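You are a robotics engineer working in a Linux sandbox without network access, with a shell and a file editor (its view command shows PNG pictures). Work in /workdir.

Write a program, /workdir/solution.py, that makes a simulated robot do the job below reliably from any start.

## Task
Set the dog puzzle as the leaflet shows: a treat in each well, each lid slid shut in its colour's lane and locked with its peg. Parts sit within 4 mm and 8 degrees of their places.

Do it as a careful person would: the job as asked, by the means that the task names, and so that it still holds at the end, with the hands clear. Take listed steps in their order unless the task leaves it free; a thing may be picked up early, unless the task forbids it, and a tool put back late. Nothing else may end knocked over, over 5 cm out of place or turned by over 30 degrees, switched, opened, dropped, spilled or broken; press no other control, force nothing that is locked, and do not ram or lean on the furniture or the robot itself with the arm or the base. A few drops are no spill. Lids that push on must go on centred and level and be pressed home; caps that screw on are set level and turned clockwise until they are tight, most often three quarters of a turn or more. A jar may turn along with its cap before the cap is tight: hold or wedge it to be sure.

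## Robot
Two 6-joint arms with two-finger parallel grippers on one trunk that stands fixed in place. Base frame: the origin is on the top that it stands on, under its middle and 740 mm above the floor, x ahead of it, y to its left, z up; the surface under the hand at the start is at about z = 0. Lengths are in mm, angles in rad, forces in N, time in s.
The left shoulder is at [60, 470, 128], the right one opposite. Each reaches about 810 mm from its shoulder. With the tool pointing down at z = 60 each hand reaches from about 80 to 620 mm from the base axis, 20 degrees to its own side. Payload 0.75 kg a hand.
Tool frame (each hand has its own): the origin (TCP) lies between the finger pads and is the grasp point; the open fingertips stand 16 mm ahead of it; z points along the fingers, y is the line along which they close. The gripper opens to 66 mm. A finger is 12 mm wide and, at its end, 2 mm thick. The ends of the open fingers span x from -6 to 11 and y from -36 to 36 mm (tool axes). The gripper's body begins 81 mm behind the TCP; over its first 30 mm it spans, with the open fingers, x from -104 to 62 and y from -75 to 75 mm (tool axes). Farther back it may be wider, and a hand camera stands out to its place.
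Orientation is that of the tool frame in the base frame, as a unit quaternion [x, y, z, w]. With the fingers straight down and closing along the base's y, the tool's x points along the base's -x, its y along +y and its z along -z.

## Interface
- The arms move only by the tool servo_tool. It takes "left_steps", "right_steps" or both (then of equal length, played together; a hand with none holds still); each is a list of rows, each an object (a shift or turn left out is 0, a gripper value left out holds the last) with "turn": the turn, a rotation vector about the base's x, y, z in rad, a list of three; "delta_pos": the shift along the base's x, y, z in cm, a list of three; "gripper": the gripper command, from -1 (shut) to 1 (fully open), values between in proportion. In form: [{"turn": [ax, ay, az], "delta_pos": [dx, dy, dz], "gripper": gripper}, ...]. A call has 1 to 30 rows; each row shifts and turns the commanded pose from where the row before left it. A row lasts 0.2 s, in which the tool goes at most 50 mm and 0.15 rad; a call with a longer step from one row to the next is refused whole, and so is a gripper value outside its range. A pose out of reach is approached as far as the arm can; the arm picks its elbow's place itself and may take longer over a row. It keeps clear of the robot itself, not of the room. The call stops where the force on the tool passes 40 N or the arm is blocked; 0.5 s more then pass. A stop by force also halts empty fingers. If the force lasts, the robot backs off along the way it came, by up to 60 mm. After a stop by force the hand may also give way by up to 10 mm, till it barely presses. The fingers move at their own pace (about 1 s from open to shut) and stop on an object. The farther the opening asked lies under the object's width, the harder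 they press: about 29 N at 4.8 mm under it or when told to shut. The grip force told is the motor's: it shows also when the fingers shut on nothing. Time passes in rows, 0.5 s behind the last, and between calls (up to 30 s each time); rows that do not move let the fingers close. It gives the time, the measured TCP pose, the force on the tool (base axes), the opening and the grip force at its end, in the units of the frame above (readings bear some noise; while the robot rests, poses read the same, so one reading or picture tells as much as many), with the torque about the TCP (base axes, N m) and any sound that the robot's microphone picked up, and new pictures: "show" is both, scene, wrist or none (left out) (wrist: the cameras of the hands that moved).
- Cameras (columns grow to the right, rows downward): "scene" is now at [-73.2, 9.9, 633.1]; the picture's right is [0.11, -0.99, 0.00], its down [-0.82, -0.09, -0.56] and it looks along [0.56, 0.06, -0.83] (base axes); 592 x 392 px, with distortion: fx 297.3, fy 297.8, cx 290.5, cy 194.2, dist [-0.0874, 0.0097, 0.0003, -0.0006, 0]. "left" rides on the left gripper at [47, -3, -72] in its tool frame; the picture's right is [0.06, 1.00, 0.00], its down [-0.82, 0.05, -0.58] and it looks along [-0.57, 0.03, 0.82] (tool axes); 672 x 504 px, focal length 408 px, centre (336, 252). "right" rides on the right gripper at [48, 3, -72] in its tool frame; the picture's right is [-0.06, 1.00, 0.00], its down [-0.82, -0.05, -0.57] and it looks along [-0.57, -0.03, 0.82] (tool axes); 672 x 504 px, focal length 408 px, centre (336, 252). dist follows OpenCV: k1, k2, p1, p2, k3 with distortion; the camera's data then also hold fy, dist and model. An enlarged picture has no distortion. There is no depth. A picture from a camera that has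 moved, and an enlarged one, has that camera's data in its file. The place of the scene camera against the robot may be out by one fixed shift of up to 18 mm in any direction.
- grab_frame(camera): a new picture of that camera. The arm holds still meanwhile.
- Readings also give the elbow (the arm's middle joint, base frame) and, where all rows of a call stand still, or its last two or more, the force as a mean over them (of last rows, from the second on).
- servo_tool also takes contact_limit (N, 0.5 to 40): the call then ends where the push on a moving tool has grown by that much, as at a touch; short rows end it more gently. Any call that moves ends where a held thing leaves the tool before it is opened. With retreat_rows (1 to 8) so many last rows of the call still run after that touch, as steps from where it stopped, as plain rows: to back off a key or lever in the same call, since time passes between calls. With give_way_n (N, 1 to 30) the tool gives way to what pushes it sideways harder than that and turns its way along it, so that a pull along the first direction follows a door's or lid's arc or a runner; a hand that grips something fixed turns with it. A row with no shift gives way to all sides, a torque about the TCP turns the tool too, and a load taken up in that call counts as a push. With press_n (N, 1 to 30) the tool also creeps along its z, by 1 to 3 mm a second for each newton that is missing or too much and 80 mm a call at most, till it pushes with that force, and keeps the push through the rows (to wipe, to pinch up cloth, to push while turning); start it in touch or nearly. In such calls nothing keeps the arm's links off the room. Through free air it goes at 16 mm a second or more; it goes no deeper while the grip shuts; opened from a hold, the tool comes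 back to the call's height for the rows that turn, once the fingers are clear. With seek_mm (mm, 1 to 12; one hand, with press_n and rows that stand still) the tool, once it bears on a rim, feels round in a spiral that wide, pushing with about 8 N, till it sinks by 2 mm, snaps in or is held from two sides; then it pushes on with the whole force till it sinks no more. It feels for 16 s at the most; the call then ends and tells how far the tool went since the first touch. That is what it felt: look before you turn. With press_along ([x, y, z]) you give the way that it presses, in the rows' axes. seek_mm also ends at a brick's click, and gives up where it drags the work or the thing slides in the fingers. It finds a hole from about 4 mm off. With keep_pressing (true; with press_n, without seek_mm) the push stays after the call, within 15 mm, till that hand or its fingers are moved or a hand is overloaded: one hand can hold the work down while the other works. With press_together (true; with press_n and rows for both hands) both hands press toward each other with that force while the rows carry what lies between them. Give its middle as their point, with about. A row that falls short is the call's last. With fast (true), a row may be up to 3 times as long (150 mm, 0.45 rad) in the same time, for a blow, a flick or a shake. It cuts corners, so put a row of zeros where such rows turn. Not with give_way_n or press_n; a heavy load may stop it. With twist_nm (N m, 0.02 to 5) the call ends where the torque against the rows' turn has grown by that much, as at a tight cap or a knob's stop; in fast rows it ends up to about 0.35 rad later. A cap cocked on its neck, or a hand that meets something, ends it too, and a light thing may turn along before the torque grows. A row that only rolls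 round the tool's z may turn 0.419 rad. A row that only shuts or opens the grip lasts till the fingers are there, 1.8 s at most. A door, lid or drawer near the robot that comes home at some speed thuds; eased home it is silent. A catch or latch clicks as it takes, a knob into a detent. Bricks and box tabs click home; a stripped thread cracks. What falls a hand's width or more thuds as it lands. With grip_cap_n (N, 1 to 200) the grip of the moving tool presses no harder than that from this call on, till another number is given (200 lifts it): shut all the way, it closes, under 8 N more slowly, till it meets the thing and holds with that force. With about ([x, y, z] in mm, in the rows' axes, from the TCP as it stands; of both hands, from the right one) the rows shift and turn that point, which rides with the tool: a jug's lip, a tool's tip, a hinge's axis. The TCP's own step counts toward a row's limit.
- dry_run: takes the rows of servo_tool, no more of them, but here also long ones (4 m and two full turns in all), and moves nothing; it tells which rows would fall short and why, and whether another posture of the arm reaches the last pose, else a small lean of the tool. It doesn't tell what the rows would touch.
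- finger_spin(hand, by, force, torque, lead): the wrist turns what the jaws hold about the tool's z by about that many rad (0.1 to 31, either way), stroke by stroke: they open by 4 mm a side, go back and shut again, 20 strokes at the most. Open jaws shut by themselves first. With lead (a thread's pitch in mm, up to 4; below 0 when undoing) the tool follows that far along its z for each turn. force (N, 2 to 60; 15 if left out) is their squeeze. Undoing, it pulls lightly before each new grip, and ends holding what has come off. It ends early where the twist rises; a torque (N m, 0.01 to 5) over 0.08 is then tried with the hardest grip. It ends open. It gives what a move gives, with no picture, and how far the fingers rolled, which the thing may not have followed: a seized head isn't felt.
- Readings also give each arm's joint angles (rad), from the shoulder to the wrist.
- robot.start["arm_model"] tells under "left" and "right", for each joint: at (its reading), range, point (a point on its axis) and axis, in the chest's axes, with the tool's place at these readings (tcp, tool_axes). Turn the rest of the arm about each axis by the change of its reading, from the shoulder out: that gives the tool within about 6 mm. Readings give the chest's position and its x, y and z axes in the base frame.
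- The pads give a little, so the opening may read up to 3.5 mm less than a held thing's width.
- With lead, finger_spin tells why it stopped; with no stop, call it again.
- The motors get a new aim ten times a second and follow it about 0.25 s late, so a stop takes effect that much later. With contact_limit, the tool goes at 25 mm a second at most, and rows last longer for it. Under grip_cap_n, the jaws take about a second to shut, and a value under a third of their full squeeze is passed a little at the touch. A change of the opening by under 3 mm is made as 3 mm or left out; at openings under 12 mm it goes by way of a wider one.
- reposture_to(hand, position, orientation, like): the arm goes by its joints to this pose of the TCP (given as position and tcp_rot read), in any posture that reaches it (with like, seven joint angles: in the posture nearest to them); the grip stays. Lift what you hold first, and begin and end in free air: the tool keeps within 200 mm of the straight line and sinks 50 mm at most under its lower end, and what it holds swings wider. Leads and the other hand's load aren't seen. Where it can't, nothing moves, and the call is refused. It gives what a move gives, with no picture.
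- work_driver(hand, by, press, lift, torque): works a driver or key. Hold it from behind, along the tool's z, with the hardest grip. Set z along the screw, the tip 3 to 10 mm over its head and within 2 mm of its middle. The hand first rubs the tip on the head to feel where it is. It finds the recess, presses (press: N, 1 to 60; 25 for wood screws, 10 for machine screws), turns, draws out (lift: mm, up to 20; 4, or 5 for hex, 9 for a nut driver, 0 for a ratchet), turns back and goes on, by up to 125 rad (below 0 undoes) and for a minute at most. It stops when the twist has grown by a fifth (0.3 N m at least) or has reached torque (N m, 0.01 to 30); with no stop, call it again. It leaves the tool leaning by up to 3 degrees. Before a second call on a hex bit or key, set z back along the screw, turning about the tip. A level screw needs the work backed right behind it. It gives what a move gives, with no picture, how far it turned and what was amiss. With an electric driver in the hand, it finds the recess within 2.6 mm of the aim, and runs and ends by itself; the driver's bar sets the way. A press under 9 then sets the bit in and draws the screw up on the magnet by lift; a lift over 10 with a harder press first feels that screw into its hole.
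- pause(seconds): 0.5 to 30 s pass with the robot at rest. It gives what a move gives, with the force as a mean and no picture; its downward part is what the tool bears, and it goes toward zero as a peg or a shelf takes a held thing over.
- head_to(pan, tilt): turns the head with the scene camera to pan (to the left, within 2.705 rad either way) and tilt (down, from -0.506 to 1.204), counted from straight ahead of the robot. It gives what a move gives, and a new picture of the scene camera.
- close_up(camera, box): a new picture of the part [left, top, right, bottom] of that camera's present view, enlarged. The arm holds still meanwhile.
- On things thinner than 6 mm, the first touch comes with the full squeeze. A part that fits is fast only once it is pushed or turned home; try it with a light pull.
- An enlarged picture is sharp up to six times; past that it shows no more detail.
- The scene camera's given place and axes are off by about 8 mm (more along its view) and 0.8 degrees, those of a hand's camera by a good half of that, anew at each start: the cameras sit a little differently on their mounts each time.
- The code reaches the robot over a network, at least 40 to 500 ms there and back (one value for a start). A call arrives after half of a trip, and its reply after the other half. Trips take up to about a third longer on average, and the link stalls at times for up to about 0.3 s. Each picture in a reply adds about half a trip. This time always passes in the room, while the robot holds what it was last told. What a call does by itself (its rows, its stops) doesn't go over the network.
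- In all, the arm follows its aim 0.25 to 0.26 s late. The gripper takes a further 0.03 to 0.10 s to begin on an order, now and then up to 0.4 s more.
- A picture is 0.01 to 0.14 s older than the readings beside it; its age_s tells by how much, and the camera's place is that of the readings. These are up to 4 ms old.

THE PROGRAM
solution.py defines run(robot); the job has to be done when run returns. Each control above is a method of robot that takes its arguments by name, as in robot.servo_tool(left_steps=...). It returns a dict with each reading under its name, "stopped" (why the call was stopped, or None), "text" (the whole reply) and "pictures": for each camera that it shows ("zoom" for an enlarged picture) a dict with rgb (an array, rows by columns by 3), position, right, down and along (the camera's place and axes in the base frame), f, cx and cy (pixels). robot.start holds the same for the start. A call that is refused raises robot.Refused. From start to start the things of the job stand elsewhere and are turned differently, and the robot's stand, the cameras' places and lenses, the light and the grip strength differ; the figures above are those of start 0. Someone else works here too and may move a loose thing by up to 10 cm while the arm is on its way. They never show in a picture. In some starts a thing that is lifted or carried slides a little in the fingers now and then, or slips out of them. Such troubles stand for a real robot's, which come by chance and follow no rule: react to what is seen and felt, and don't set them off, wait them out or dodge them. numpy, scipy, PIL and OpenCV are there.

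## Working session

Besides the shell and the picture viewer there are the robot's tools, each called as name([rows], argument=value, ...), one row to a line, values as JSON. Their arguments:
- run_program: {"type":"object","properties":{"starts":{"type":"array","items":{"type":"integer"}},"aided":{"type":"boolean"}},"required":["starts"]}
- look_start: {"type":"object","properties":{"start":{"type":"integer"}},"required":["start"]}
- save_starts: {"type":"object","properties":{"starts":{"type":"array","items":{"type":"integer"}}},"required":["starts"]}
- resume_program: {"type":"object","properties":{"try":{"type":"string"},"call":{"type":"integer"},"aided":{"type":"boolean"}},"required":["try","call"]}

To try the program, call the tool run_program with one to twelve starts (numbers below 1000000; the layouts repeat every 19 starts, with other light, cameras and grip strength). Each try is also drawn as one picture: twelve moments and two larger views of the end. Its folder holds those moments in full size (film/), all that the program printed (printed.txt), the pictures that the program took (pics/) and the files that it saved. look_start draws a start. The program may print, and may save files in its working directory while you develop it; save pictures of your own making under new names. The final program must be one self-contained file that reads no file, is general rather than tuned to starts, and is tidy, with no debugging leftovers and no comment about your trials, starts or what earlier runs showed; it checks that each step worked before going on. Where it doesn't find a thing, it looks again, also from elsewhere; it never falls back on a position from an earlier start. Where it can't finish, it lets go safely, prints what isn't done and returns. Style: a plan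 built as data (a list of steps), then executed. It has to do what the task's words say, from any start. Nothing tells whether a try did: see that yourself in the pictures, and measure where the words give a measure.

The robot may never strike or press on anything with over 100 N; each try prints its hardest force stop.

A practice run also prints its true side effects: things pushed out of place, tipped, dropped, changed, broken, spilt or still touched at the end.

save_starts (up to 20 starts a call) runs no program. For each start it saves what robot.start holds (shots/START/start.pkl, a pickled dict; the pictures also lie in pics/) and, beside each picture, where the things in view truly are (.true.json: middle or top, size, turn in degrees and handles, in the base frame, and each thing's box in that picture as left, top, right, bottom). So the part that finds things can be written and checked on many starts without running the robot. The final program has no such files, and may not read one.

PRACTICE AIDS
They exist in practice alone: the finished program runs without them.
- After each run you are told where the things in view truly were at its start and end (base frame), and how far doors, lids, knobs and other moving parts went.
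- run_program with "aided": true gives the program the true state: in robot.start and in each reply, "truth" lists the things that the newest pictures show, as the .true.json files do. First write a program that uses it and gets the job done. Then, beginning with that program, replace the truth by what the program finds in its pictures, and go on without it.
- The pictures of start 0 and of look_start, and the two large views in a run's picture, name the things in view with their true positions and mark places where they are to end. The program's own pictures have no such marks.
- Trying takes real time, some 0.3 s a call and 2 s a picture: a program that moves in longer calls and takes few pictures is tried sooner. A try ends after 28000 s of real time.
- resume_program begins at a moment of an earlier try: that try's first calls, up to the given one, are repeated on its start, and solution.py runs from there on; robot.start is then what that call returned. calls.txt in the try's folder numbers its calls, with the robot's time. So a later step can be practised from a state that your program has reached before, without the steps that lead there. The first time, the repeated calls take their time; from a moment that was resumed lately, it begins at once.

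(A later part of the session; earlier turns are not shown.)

View /workdir/dev/m.png

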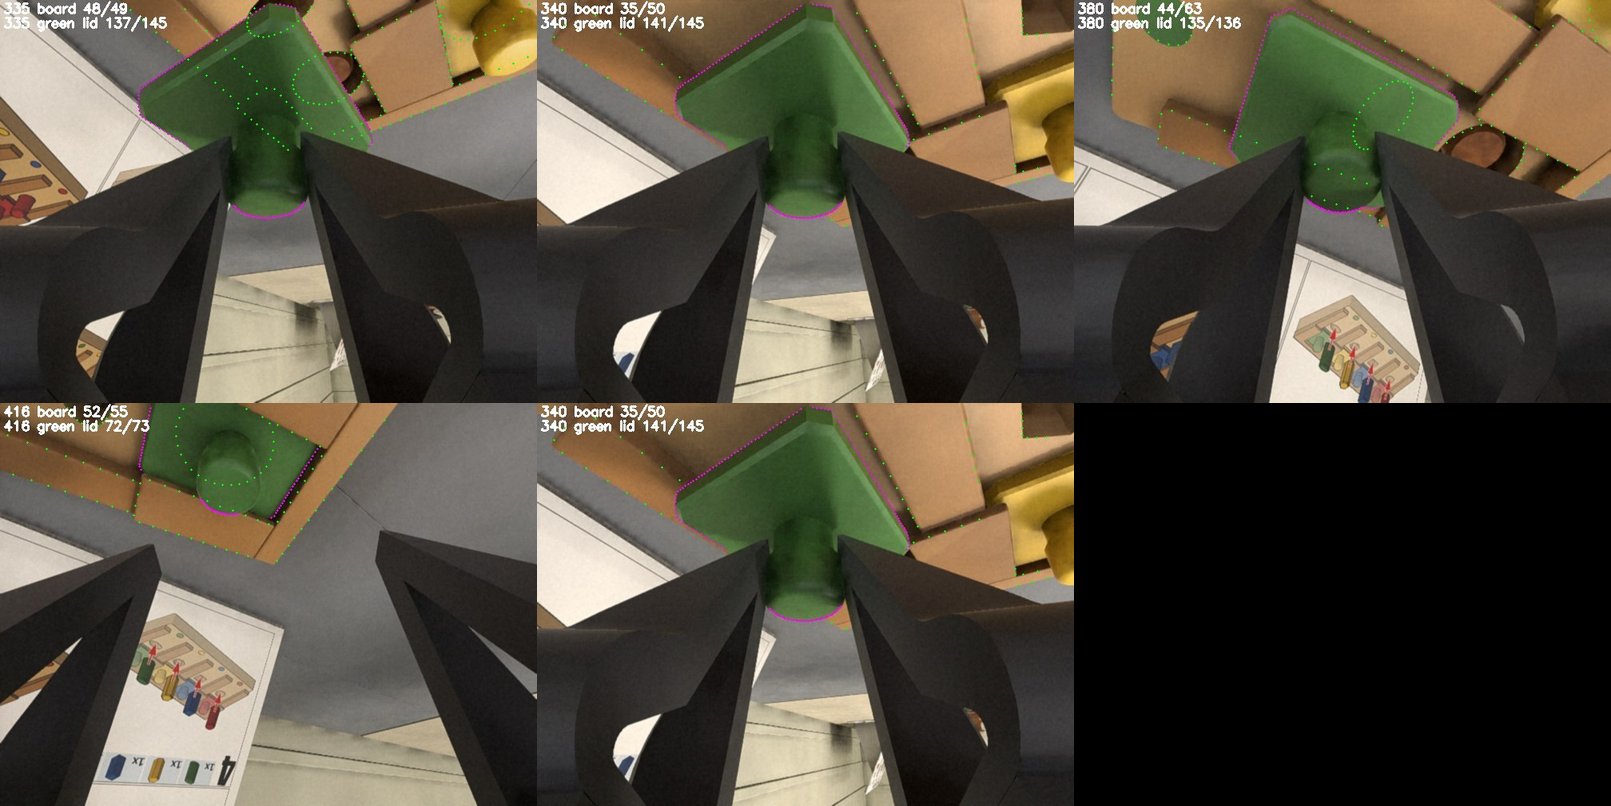

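```bash
cd /workdir; ls; wc -l src/*.py solution.py
```

```text
dev
pics
runs
shots
solution.py
src
start0
    14 src/00_head.py
   145 src/10_geometry.py
   166 src/20_models.py
   308 src/30_vision.py
    98 src/35_finding.py
   242 src/40_arm.py
   170 src/50_planner.py
   311 src/60_world.py
   444 src/70_job.py
  2003 solution.py
  3901 total
```

```bash
cd /workdir; cat src/00_head.py src/10_geometry.py src/20_models.py
```

```text
"""Sets the dog puzzle: treats into the wells, lids slid shut in their lanes, pegs into their holes.

Lengths are in mm and angles in rad; a pose is a 4 x 4 matrix. The scene camera finds the things
and a planner picks hand and grasp. The motors' readings are too coarse for the fits, so every
grasp and placement is steered by fitting models of the board and the part to the hand's picture.
"""
from dataclasses import dataclass

import cv2
import numpy as np
from scipy.optimize import least_squares
from scipy.spatial.transform import Rotation


# ---------------------------------------------------------------- geometry

X, Y, Z = np.eye(3)
DEG = np.pi / 180


def first(pair):
    return pair[0]


def shift(x=0.0, y=0.0, z=0.0):
    """The pose of a translation; arrays give a stack of poses."""
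    offset = np.stack(np.broadcast_arrays(x, y, z), -1)
    pose = np.tile(np.eye(4), offset.shape[:-1] + (1, 1))
    pose[..., :3, 3] = offset
    return pose


def turn(axis, angle):
    """The pose of a rotation about axis 0, 1 or 2; an array gives a stack of poses."""
    pose = np.tile(np.eye(4), np.shape(angle) + (1, 1))
    i, j = (axis + 1) % 3, (axis + 2) % 3
    pose[..., i, i] = pose[..., j, j] = np.cos(angle)
    pose[..., j, i] = np.sin(angle)
    pose[..., i, j] = -np.sin(angle)
    return pose


def inverse(pose):
    return np.linalg.inv(pose)


def transform(pose, points):
    return np.asarray(points, float) @ np.swapaxes(pose[..., :3, :3], -1, -2) + (
        pose[:3, 3] if pose.ndim == 2 else pose[..., None, :3, 3])


def from_vector(vector):
    """The pose given by a rotation vector followed by a translation."""
    pose = shift(*vector[3:])
    pose[:3, :3] = Rotation.from_rotvec(vector[:3]).as_matrix()
    return pose


def to_vector(pose):
    return np.r_[Rotation.from_matrix(pose[:3, :3]).as_rotvec(), pose[:3, 3]]


def about(point, motion):
    """The motion, with its rotation taken about a point instead of the origin."""
    return shift(*point) @ motion @ shift(*-np.asarray(point))


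def difference(goal, pose):
    """Rotation vector and translation, in the outer axes, that lead from pose to goal."""
    return np.r_[Rotation.from_matrix(goal[:3, :3] @ pose[:3, :3].T).as_rotvec(), goal[:3, 3] - pose[:3, 3]]


def moved(pose, step):
    """The pose after a step of the kind that difference gives."""
    return about(pose[:3, 3], from_vector(step)) @ pose


def norm(vector):
    return np.linalg.norm(vector, axis=-1)


def unit(vector):
    return vector / np.maximum(norm(vector), 1e-9)[..., None]


def heading(pose):
    return np.arctan2(pose[1, 0] - pose[0, 1], pose[0, 0] + pose[1, 1])


def tilt(pose):
    return np.arccos(np.clip(pose[2, 2], -1, 1))


def wrap(angle):
    return (angle + np.pi) % (2 * np.pi) - np.pi


def levelled(pose, height=None):
    """The pose stood upright, and put at a height if one is given."""
    x, y, z = pose[:3, 3]
    return shift(x, y, z if height is None else height) @ turn(2, heading(pose))


def grid(*axes):
    return np.stack(np.meshgrid(*axes, indexing="ij"), -1).reshape(-1, len(axes))


def tool_down(yaw, lean=0.0):
    """Fingers down, leaning about their closing line; at yaw 0 they lean toward +x."""
    return turn(2, yaw) @ turn(1, np.pi - lean)


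class Kinematics:
    """A six-joint arm with a spherical wrist, dimensioned from the robot's own arm model."""

    def __init__(self, model, chest):
        folded, points, axes = np.eye(4), [], []
        for angle, point, axis in zip(model["at"], model["point"], model["axis"]):
            points.append(transform(folded, point))
            axes.append(folded[:3, :3] @ axis)
            folded = folded @ about(point, from_vector(np.r_[-angle * np.array(axis), 0, 0, 0]))
        used = [0, 1, 3, 4, 5, 6]
        signs = np.sign(np.sum(axes, 1))[used]
        self.limits = np.sort(np.array(model["range"])[used] * signs[:, None], 1)
        self.shoulder = points[1] + [0, 0, chest[2]]
        self.upper = (points[3] - points[1]) * [1, 0, 1]
        self.fore = points[5][2] - points[3][2]
        self.hand = transform(folded, model["tcp"])[2] - points[5][2]

    def frames(self, joints):
        """The frame behind each joint, then the tool's."""
        q = np.moveaxis(np.asarray(joints), -1, 0)
        links = [shift(*self.shoulder) @ turn(2, q[0]), turn(1, q[1]), shift(*self.upper) @ turn(1, q[2]),
                 shift(z=self.fore) @ turn(2, q[3]), turn(1, q[4]), turn(2, q[5]), shift(z=self.hand)]
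        for i in range(1, len(links)):
            links[i] = links[i - 1] @ links[i]
        return links

    def tool(self, joints):
        return self.frames(joints)[-1]

    def joints(self, tool):
        """Elbow-up joint angles of a tool pose; out of reach, the arm is stretched toward it."""
        x, y, z = np.moveaxis(self.wrist(tool), -1, 0)
        radius, upper = np.hypot(x, y), norm(self.upper)
        crank = np.arctan2(self.upper[0], self.upper[2])
        bend = np.arccos(np.clip((radius**2 + z**2 - upper**2 - self.fore**2) / (2 * upper * self.fore), -1, 1))
        waist, elbow = np.arctan2(y, x), bend + crank
        lift = np.arctan2(radius, z) - np.arctan2(self.fore * np.sin(bend), upper + self.fore * np.cos(bend)) - crank
        wrist = turn(1, -lift - elbow) @ turn(2, -waist) @ tool
        return np.stack([waist, lift, elbow, np.arctan2(wrist[..., 1, 2], wrist[..., 0, 2]),
                         np.arccos(np.clip(wrist[..., 2, 2], -1, 1)),
                         np.arctan2(wrist[..., 2, 1], -wrist[..., 2, 0])], -1)

    def wrist(self, tool):
        """The way from shoulder to wrist."""
        return tool[..., :3, 3] - self.hand * tool[..., :3, 2] - self.shoulder


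# ---------------------------------------------------------------- the things

OTHER, RED, BLUE, YELLOW, GREEN, BROWN, WOOD, DARK, GLARE = range(9)
COLOUR_NAMES = {RED: "red", BLUE: "blue", YELLOW: "yellow", GREEN: "green"}

# The board's frame lies under its middle: x runs across the lanes, y from the dots to the wells.
LANE_X = {RED: -112.5, BLUE: -37.5, YELLOW: 37.5, GREEN: 112.5}
BOARD_HALF = np.array([156.0, 92.0])
DECK_Z, RAIL_Z, LIP_Z = 30.2, 37.7, 42.0
LANE_HALF, GAP_HALF = 26.3, 20.1
DOT_Y, RAIL_Y, HOLE_Y, LIP_Y, WELL_Y, WALL_Y = -78.0, -74.0, -0.95, 21.9, 48.1, 80.0
DOT_RADIUS, WELL_RADIUS = 7.85, 18.95
FLOOR_Z = 10.0              # of the wells and the holes
LID_SHUT_Y, LID_LAID_Y = 50.0, -20.0


def ellipse(a, b, count=32):
    angles = np.arange(count) * 2 * np.pi / count
    return np.c_[a * np.cos(angles), b * np.sin(angles)]


def peg_section(colour, grow=0.0):
    """The outline of a peg as it stands in the board, grown by a margin."""
    if colour == RED:
        return ellipse(12.05 + grow, 12.05 + grow)
    if colour == GREEN:
        return ellipse(15.5 + grow, 8.65 + grow)
    sides, across, start = (4, 11.0, np.pi / 4) if colour == BLUE else (6, 11.55, np.pi / 6)
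    angles = start + np.arange(sides) * 2 * np.pi / sides
    return np.c_[np.cos(angles), np.sin(angles)] * (across + grow) / np.cos(np.pi / sides)


def plate_section(grow=0.0):
    x, y, cut = 25.0 + grow, 30.0 + grow, 3.9
    quarter = np.array([[x, y - cut], [x - cut, y]])
    return np.vstack([quarter * signs for signs in grid([1, -1], [1, -1])])


def prism(section, low, high, bevels):
    """The corners of an upright convex piece with bevelled lower and upper rims."""
    levels = [(low, -bevels[0]), (low + bevels[0], 0.0), (high - bevels[1], 0.0), (high, -bevels[1])]
    return np.vstack([np.pad(section(grow), ((0, 0), (0, 1)), constant_values=z) for z, grow in levels])


def disc(radius):
    return lambda grow: ellipse(radius + grow, radius + grow)


@dataclass(eq=False)
class Shape:
    """A part as a union of convex pieces; its frame lies in the middle of its underside."""
    kind: str
    colour: int
    pieces: list
    height: float
    symmetry: int           # equal positions per full turn
    tumbles: list           # the turns that lay it on another side
    seats: np.ndarray       # where the board can hold it, in the board's frame

    @property
    def corners(self):
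        return np.vstack(self.pieces)

    @property
    def middle(self):
        return np.array([0, 0, self.height / 2])

    @property
    def width(self):
        """Across its narrowest side, where the fingers take it."""
        return np.ptp(self.pieces[-1][:, :2], axis=0).min()

    @property
    def ends(self):
        """The motions that leave it looking the same, with either end up."""
        return [np.eye(4)] if self.kind == "lid" else [np.eye(4), about(self.middle, turn(0, np.pi))]

    def __str__(self):
        return f"{COLOUR_NAMES.get(self.colour, 'dog')} {self.kind}"

    def rests(self, tumbled):
        """Poses in which it can rest on a level top, with its middle over the origin."""
        turns = [turn(2, yaw) for yaw in np.arange(0, 360 / self.symmetry, 15) * DEG]
        if tumbled:
            turns += [turn(2, yaw) @ side for side in self.tumbles
                      for yaw in np.arange(0, 360 if self.kind == "lid" else 180, 15) * DEG]
        poses = [pose @ shift(*-self.middle) for pose in turns]
        return [shift(z=-transform(pose, self.corners)[:, 2].min()) @ pose for pose in poses]


YAWS = 24                   # headings tried per full turn; a round part has that many equal positions
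PLATE_HEIGHT, KNOB_RADIUS = 6.6, 10.8
ON_SIDE = [turn(1, 90 * DEG)]
TREAT = Shape("treat", BROWN, [prism(disc(12.8), 0, 16, (2.0, 1.8))], 16.0, YAWS, ON_SIDE,
              np.array([shift(x, WELL_Y, FLOOR_Z) @ shift(*aside)
                        for x in LANE_X.values() for aside in [(0, 0), *ellipse(3.0, 3.0, 6)]]))
LIDS = {colour: Shape("lid", colour, [prism(plate_section, 0, PLATE_HEIGHT, (0.8, 0.9)),
                                      prism(disc(KNOB_RADIUS), PLATE_HEIGHT, 31, (0.0, 2.0))], 31.0, 2,
                      [turn(1, 121 * DEG), turn(0, 129 * DEG), turn(1, 180 * DEG)],
                      shift(x, np.arange(LID_SHUT_Y, -45, -5), DECK_Z))
        for colour, x in LANE_X.items()}
PEGS = {colour: Shape("peg", colour, [prism(lambda grow, c=colour: peg_section(c, grow), 0, 52, (1.8, 1.8))],
                      52.0, symmetry, [turn(0, 90 * DEG)] if colour == GREEN else ON_SIDE,
                      shift(LANE_X[colour], HOLE_Y, np.arange(FLOOR_Z, DECK_Z, 5)))
        for colour, symmetry in {RED: YAWS, BLUE: 4, YELLOW: 6, GREEN: 2}.items()}

# The leaflet's frame lies under its middle: x runs along it, y to its back.
LEAFLET = np.array([[x, y, z] for x in (-210, 210) for y, z in ((-92, 0), (55, 265), (96, 0))], float)

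HOLE, RIM, RAIL, DOT = range(4)


class BoardModel:
    """Points along the board's edges, and the boxes that can hide them."""

    def __init__(self):
        self.samples, boxes = [], [[[-BOARD_HALF[0], WALL_Y, DECK_Z], [*BOARD_HALF, LIP_Z]]]
        for colour, x in LANE_X.items():
            self.ring(peg_section(colour, 0.42) + [x, HOLE_Y], DECK_Z, HOLE, 3.0)
            self.ring(ellipse(WELL_RADIUS, WELL_RADIUS) + [x, WELL_Y], DECK_Z, HOLE, 4.0)
            self.ring(ellipse(DOT_RADIUS, DOT_RADIUS, 16) + [x, DOT_Y], DECK_Z, DOT + colour - RED, 3.0)
            self.line([x - GAP_HALF, WALL_Y, LIP_Z], [x + GAP_HALF, WALL_Y, LIP_Z], RAIL)
        lanes, (right, back) = np.array(list(LANE_X.values())), BOARD_HALF
        for half, low, high, front, rear in ((LANE_HALF, DECK_Z, RAIL_Z, RAIL_Y, LIP_Y),
                                             (GAP_HALF, RAIL_Z, LIP_Z, LIP_Y, WALL_Y)):
            for a, b in zip(np.r_[-right, lanes + half], np.r_[lanes - half, right]):
                self.line([a, rear, high], [a, front, high], RIM if a == -right else RAIL)
                self.line([a, front, high], [b, front, high], RAIL)
                self.line([b, front, high], [b, rear, high], RIM if b == right else RAIL)
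                boxes.append([[a, front, low], [b, WALL_Y, high]])
        self.line([right, back, LIP_Z], [-right, back, LIP_Z], RIM)
        self.line([6 - right, -back - 0.2, DECK_Z], [right - 6, -back - 0.2, DECK_Z], RIM)
        self.points, self.tangents, self.kinds = (np.concatenate(column) for column in zip(*self.samples))
        self.boxes = np.array(boxes)

    def line(self, start, end, kind, spacing=6.0):
        run = np.subtract(end, start)
        count = max(1, round(norm(run) / spacing))
        self.samples.append((start + (np.arange(count)[:, None] + 0.5) / count * run,
                             np.tile(unit(run), (count, 1)), np.full(count, kind)))

    def ring(self, outline, z, kind, spacing):
        for start, end in zip(outline, np.roll(outline, -1, 0)):
            self.line(np.r_[start, z], np.r_[end, z], kind, spacing)

    def hides(self, points, pose):
        """Which points of the board's frame it hides from a camera in whose frame it lies at pose."""
        rays = inverse(pose)[:3, 3] - points
        rays[np.abs(rays) < 1e-6] = 1e-6
        enter = (self.boxes[None, :, 0] + 0.05 - points[:, None]) / rays[:, None]
        leave = (self.boxes[None, :, 1] - 0.05 - points[:, None]) / rays[:, None]
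        boxed = np.maximum(enter, leave).min(2) > np.maximum(np.minimum(enter, leave).max(2), 0)
        exits = (points + rays * (DECK_Z - points[:, 2:]) / rays[:, 2:])[:, :2]
        through_well = norm(exits[:, None] - grid(list(LANE_X.values()), [WELL_Y])).min(1) < WELL_RADIUS
        return boxed.any(1) | ((points[:, 2] < DECK_Z - 1.5) & (np.abs(exits) < BOARD_HALF).all(1) & ~through_well)

    def outline(self, view, pose):
        """The edge points that a camera sees when the board lies at pose in its frame."""
        seen = ~self.hides(self.points, pose)
        return self.points[seen], self.tangents[seen], self.kinds[seen]


BOARD = BoardModel()
BOARD_CORNERS = grid(*zip([*-BOARD_HALF, 0], [*BOARD_HALF, LIP_Z]))
```

```bash
cd /workdir; cat src/30_vision.py
```

```text
# ---------------------------------------------------------------- pictures

# Colour classes after grey balance, as ranges of hue in degrees, each with its least saturation.
HUES = {RED: [(-20, 11, 0.33)], BROWN: [(11, 26, 0.33)], WOOD: [(26, 50, 0.25)],
        YELLOW: [(39.5, 68, 0.48), (35.5, 68, 0.7)], GREEN: [(75, 145, 0.25)], BLUE: [(200, 240, 0.27)]}
# The paints' shares of red, green and blue.
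PAINTS = {RED: (0.58, 0.22, 0.20), BLUE: (0.21, 0.30, 0.49), YELLOW: (0.47, 0.39, 0.14), GREEN: (0.31, 0.45, 0.24),
          BROWN: (0.51, 0.31, 0.18)}


def likeness(image, colours):
    """How well the pixels suit each of these colour classes: from 0 to 1, and one half on its border."""
    hue, saturation, value = np.moveaxis(cv2.cvtColor(image, cv2.COLOR_RGB2HSV), -1, 0)
    hue, chroma = (hue + 60) % 360 - 60, saturation * value

    def margin(low, high, least):
        return np.min([(hue - low) / 12, (high - hue) / 12, (saturation - least) / 0.3, (chroma - 16) / 20], 0)

    return [np.clip(0.5 + np.max([margin(*span) for span in HUES[colour]], 0), 0, 1) for colour in colours]


def classify(image):
    value = np.maximum(np.maximum(image[..., 0], image[..., 1]), image[..., 2])
    labels = np.select([value < 62, value > 205], [DARK, GLARE], OTHER).astype(np.uint8)
    for colour, suits in zip(HUES, likeness(image, HUES)):
        labels[suits > 0.5] = colour
    return labels


def grey_of(picture):
    """A camera's colour cast, taken from the grey table that fills most of its picture."""
    height, width = picture["rgb"].shape[:2]
    pixels = picture["rgb"][height // 8:-height // 8:2, width // 5:-width // 5:2].reshape(-1, 3).astype(float)
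    tint = pixels / np.maximum(pixels.mean(1, keepdims=True), 1)
    lit, grey = (pixels.max(1) > 60) & (pixels.max(1) < 200), np.ones(3)
    for tolerance in (0.17, 0.08):
        near = lit & (np.abs(tint - grey).max(1) < tolerance)
        if near.sum() > 300:
            grey = np.median(tint[near], 0)
    return grey


class View:
    """An undistorted, colour-balanced picture with its pixels sorted into colour classes."""

    def __init__(self, picture, grey):
        rgb = np.asarray(picture["rgb"], np.float32)
        self.focal, self.centre = picture["f"], np.array([picture["cx"], picture["cy"]]) - 0.5
        if np.any(picture.get("dist", 0)):
            lens = np.array([[self.focal, 0, self.centre[0]], [0, picture["fy"], self.centre[1]], [0, 0, 1]])
            ideal = lens.copy()
            ideal[1, 1] = self.focal
            rgb = cv2.undistort(rgb, lens, np.asarray(picture["dist"], float), None, ideal)
        self.size = np.array(rgb.shape[1::-1])
        self.read = shift(*picture["position"])
        self.read[:3, :3] = Rotation.from_matrix(np.c_[picture["right"], picture["down"], picture["along"]]).as_matrix()
        self.image = cv2.GaussianBlur(rgb / grey.astype(np.float32), (0, 0), 0.7)
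        self.labels = classify(self.image)
        self.hidden = np.zeros(self.labels.shape, np.uint8)
        self.board = None           # the board's pose before the camera, where it may hide parts
        self.contrast = None

    def project(self, points):
        return points[..., :2] / np.maximum(points[..., 2:], 5.0) * self.focal + self.centre

    def ray(self, pixels):
        flat = (np.asarray(pixels, float) - self.centre) / self.focal
        return np.concatenate([flat, np.ones(flat.shape[:-1] + (1,))], -1)

    def on_level(self, camera, pixels, height):
        """Where the pixels' rays meet a level plane, for a camera at this pose."""
        rays = self.ray(pixels) @ camera[:3, :3].T
        return camera[:3, 3] + rays * ((height - camera[2, 3]) / np.minimum(rays[..., 2], -0.05))[..., None]

    def lookup(self, layer, pixels):
        index = np.clip(np.rint(pixels).astype(int), 0, self.size - 1)
        return layer[index[..., 1], index[..., 0]]

    def shows(self, pixels, margin=4):
        return ((pixels > margin) & (pixels < self.size - margin - 1)).all(-1) & (self.lookup(self.hidden, pixels) == 0)

    def polygons(self, pieces, pose):
        """The silhouette of each convex piece that lies in front of the camera."""
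        placed = [transform(pose, piece) for piece in pieces]
        return [cv2.convexHull(self.project(piece).astype(np.float32))[:, 0]
                for piece in placed if piece[:, 2].max() > 20]

    def mask(self, pieces, pose, grow=0):
        mask = np.zeros(self.labels.shape, np.uint8)
        for polygon in self.polygons(pieces, pose):
            cv2.fillConvexPoly(mask, np.rint(polygon * 8).astype(np.int32), 1, shift=3)
        return cv2.dilate(mask, np.ones((2 * grow + 1,) * 2, np.uint8)) if grow else mask

    def hide(self, pieces, pose, grow=3):
        self.hidden |= self.mask(pieces, pose, grow)

    def edges(self, pose, points, tangents):
        """Pixels, pixel tangents and outward normals of model edge points."""
        pixels = self.project(transform(pose, points))
        along = unit(self.project(transform(pose, points + 0.1 * tangents)) - pixels)
        return pixels, along, along[:, ::-1] * [-1, 1]

    def find_edges(self, pixels, along, normals, radius, rate):
        """Looks along each normal for the best step in colour; gives its offset and whether there is one.

        rate(steps, inner, outer) weighs each candidate by its step and the colours on its two sides.
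        """
        offsets = np.arange(-radius - 3, radius + 3.1, 0.5)
        track = pixels[:, None] + offsets[:, None] * normals[:, None]
        profile = sum(cv2.remap(self.image, (track + side * along[:, None]).astype(np.float32), None,
                                cv2.INTER_LINEAR, borderMode=cv2.BORDER_REPLICATE) for side in (-1.2, 0, 1.2)) / 3
        sides = (profile[:, :-2] + profile[:, 1:-1] + profile[:, 2:]) / 3
        steps = profile[:, 6:-4] - profile[:, 4:-6]
        strength = norm(steps)
        peak = np.zeros(strength.shape, bool)
        peak[:, 1:-1] = (strength[:, 1:-1] >= strength[:, :-2]) & (strength[:, 1:-1] > strength[:, 2:])
        offsets = offsets[5:-5]
        contrast = strength / (profile[:, 5:-5].mean(2) + 25)
        score = np.sqrt(contrast) * (contrast > 0.04) * peak * rate(steps, sides[:, :-8], sides[:, 8:])
        score *= self.shows(track[:, 5:-5], 2) * np.exp(-0.5 * (offsets / radius) ** 2)
        rows, best = np.arange(len(pixels)), score.argmax(1).clip(1, len(offsets) - 2)
        before, at, after = (strength[rows, best + k] for k in (-1, 0, 1))
        fraction = np.clip(0.5 * (before - after) / np.minimum(before - 2 * at + after, -1e-6), -1, 1)
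        return offsets[best] + 0.5 * fraction, score[rows, best] > 0


@dataclass
class Fit:
    """A model's pose in the camera's frame."""
    pose: np.ndarray
    information: np.ndarray     # of a small motion in the model's frame, from the picture alone
    matched: int
    expected: int

    @property
    def share(self):
        return self.matched / max(self.expected, 1)

    @property
    def merit(self):
        """The share of its edge points that were found, which says less where they are few."""
        return self.matched / (self.expected + 5)


def best_fit(fits, least):
    return max((fit for fit in fits if fit.merit > least), key=lambda fit: fit.merit, default=None)


def adjoint(pose):
    """Turns a small motion given in pose's frame into the same motion given in the outer frame."""
    matrix = np.kron(np.eye(2), pose[:3, :3])
    matrix[3:, :3] = np.cross(pose[:3, 3], pose[:3, :3].T).T
    return matrix


@dataclass
class Prior:
    """An expected pose, with the covariance of a small motion in the model's frame."""
    pose: np.ndarray
    covariance: np.ndarray


def spread(turns, shifts, frame=np.eye(4)):
    """The covariance of independent turns about and shifts along the axes of a frame."""
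    carry = adjoint(frame)
    return carry @ np.diag(np.r_[np.ones(3) * turns, np.ones(3) * shifts] ** 2) @ carry.T


def fit_edges(view, outline, rater, pose, prior, radii):
    """Moves a model until its edges lie on the picture's, looking ever nearer to them."""
    pull = np.linalg.inv(prior.covariance)
    for radius in radii:
        points, tangents, kinds = outline(view, pose)
        pixels, along, normals = view.edges(pose, points, tangents)
        shown = view.shows(pixels) & (transform(pose, points)[:, 2] > 20)
        if shown.sum() < 8:
            return Fit(pose, np.zeros((6, 6)), 0, 0)
        offsets, found = view.find_edges(pixels[shown], along[shown], normals[shown], radius, rater(kinds[shown]))
        points, pixels, normals = (column[shown][found] for column in (points, pixels, normals))
        goals = (pixels * normals).sum(1) + offsets[found]
        for scale in np.array([0.6, 0.35, 0.25]) * radius:
            placed = transform(pose, points)
            errors = goals - (view.project(placed) * normals).sum(1)
            slope = np.c_[normals, -(normals * placed[:, :2]).sum(1) / placed[:, 2]] * view.focal / placed[:, 2:]
            slope = slope @ pose[:3, :3]
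            jacobian = np.c_[np.cross(points, slope), slope]
            weights = 1 / (1 + (errors / scale) ** 2) ** 2 / max(1.3, 0.3 * radius) ** 2
            information = jacobian.T @ (jacobian * weights[:, None])
            gradient = jacobian.T @ (weights * errors) + pull @ to_vector(inverse(pose) @ prior.pose)
            pose = pose @ from_vector(np.linalg.solve(information + pull, gradient))
    return Fit(pose, information, int((np.abs(errors) < 1.0).sum()), int(shown.sum()))


def board_rater(kinds):
    kinds = kinds[:, None]

    def rate(steps, *sides):
        inner, outer = map(classify, sides)
        wood_in, wood_out = (np.isin(side, (WOOD, BROWN, GLARE)) for side in (inner, outer))
        hole = wood_out & (wood_in | (inner == DARK)) & (steps.sum(2) > 0)
        dot = wood_out & (inner == kinds - DOT + RED)
        return np.select([kinds == HOLE, kinds >= DOT, kinds == RIM], [hole, dot, wood_in], wood_in & wood_out)
    return rate


def board_contrast(view):
    """Half-size maps of how well each pixel suits each kind of board edge, in 12 directions."""
    if view.contrast is None:
        wood = cv2.morphologyEx(np.isin(view.labels, (WOOD, BROWN)).astype(np.float32), cv2.MORPH_CLOSE, np.ones((3, 3)))
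        inside = cv2.erode(np.maximum(wood, view.labels == DARK) * (view.hidden == 0), np.ones((5, 5)))
        inside *= cv2.dilate(wood, np.ones((9, 9)))
        angles = np.arange(12)[:, None, None] * np.pi / 6
        slopes = []
        for layer, weight in ((np.log(view.image.mean(2) + 15), inside), (wood, view.hidden == 0)):
            smooth = cv2.GaussianBlur(layer, (0, 0), 1.0)
            du, dv = (cv2.pyrDown(cv2.GaussianBlur(cv2.Sobel(smooth, -1, *order) * weight, (0, 0), 1.5))
                      for order in ((1, 0), (0, 1)))
            slopes.append((du * np.cos(angles) + dv * np.sin(angles)).astype(np.float32))
        light, wooden = slopes
        view.contrast = np.stack([np.clip(2 * light, -1, 1), np.clip(-wooden, -0.5, 0.5),
                                  np.clip(2 * np.abs(light), 0, 0.4), np.clip(wooden, -1, 1)])
    return view.contrast


def search_board(view, poses, reach, keep):
    """Slides each trial pose over the picture by up to reach pixels; gives the best matches."""
    half = reach // 2
    maps = np.pad(board_contrast(view), ((0, 0), (0, 0), (2 * half,) * 2, (2 * half,) * 2))
    windows = np.lib.stride_tricks.sliding_window_view(maps, (2 * half + 1,) * 2, (2, 3))
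    results = []
    for pose in poses:
        points, tangents, kinds = BOARD.outline(view, pose)
        pixels, _, normals = view.edges(pose, points, tangents)
        near = ((pixels > 2 - reach) & (pixels < view.size + reach - 4)).all(1) & (transform(pose, points)[:, 2] > 20)
        if near.sum() < 20:
            continue
        u, v = np.rint(pixels[near] / 2).astype(int).T + half
        bins = np.rint(np.arctan2(normals[near, 1], normals[near, 0]) * 6 / np.pi).astype(int) % 12
        votes = windows[np.minimum(kinds[near], DOT), bins, v, u].sum(0)
        slide = 2.0 * (np.array(np.unravel_index(votes.argmax(), votes.shape))[::-1] - half)
        middle = pixels[near].mean(0)
        swing = np.cross(unit(view.ray(middle)), unit(view.ray(middle + slide)))
        results.append((votes.max(), from_vector(np.r_[swing, 0, 0, 0]) @ pose))
    return [pose for _, pose in sorted(results, key=lambda result: -result[0])[:keep]]


def fit_board(view, prior, poses, reach, keep=3):
    """The best fit of the board that starts from one of the trial poses."""
    fits = [fit_edges(view, BOARD.outline, board_rater, pose, prior, (12, 9, 6, 4, 3, 2))
            for pose in search_board(view, poses, reach, keep)]
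    return max(fits, key=lambda fit: fit.matched - 0.3 * fit.expected, default=Fit(prior.pose, np.zeros((6, 6)), 0, 0))


def part_outline(shape):
    """A function that gives points along a part's silhouette, as BoardModel.outline does."""
    def outline(view, pose):
        points, tangents, polygons = [], [], []
        for piece in shape.pieces:
            pixels = view.project(transform(pose, piece)).astype(np.float32)
            order = cv2.convexHull(pixels, clockwise=True, returnPoints=False)[:, 0]
            loop = np.r_[order, order[0]]
            lengths = np.r_[0, np.cumsum(norm(np.diff(pixels[loop], axis=0)))]
            marks = np.arange(0.5, lengths[-1], max(2.0, lengths[-1] / 160))
            side = np.searchsorted(lengths, marks) - 1
            runs = piece[loop[side + 1]] - piece[loop[side]]
            points.append(piece[loop[side]] + runs * ((marks - lengths[side]) / np.diff(lengths)[side])[:, None])
            tangents.append(unit(runs))
            polygons.append(pixels[order])
        for i, own in enumerate(points):
            pixels = view.project(transform(pose, own))
            for polygon in polygons[:i] + polygons[i + 1:]:
                free = np.array([cv2.pointPolygonTest(polygon, tuple(pixel), True) < -2 for pixel in pixels], bool)
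                points[i], tangents[i], pixels = points[i][free], tangents[i][free], pixels[free]
        points, tangents = np.vstack(points), np.vstack(tangents)
        if view.board is not None:
            seen = ~BOARD.hides(transform(inverse(view.board) @ pose, points), view.board)
            points, tangents = points[seen], tangents[seen]
        return points, tangents, np.full(len(points), shape.colour)
    return outline


def part_rater(kinds):
    """A glossy side mirrors what lies round it, so an edge also counts where the colour only tends to the paint's."""
    def rate(steps, *sides):
        within, beyond = (likeness(side, kinds[:1])[0] for side in sides)
        inner, outer = (norm((side + 3) / (side + 3).sum(2, keepdims=True) - PAINTS[kinds[0]]) for side in sides)
        telling = np.clip((within - beyond - 0.1) / 0.4, 0.15, 1) * (within > 0.3)
        tending = np.clip((outer - inner - 0.015) / 0.05, 0, 0.8) * (beyond < 0.5)
        return np.max([telling, tending, 0.15 * (classify(sides[0]) == GLARE)], 0)
    return rate


def painted(view, shape, pose):
    """How much of a part's outline has its paint just inside it."""
    pixels, _, normals = view.edges(pose, *part_outline(shape)(view, pose)[:2])
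    colours = view.lookup(view.image, (pixels - 5 * normals)[view.shows(pixels)])[None]
    return np.mean((likeness(colours, [shape.colour])[0] > 0.3) | (classify(colours) == GLARE))


def fit_part(view, shape, poses, covariance):
    """The best fit of a part that starts from one of these poses in the camera's frame."""
    fits = [fit_edges(view, part_outline(shape), part_rater, pose, Prior(pose, covariance), radii)
            for pose in poses for radii in ((4, 3, 2), (10, 7, 5, 3, 2, 2))]
    for fit in fits:
        fit.matched = int(fit.matched * min(1.0, painted(view, shape, fit.pose) / 0.3)) if fit.matched > 12 else 0
    return max(fits, key=lambda fit: fit.matched - 0.3 * fit.expected)
```

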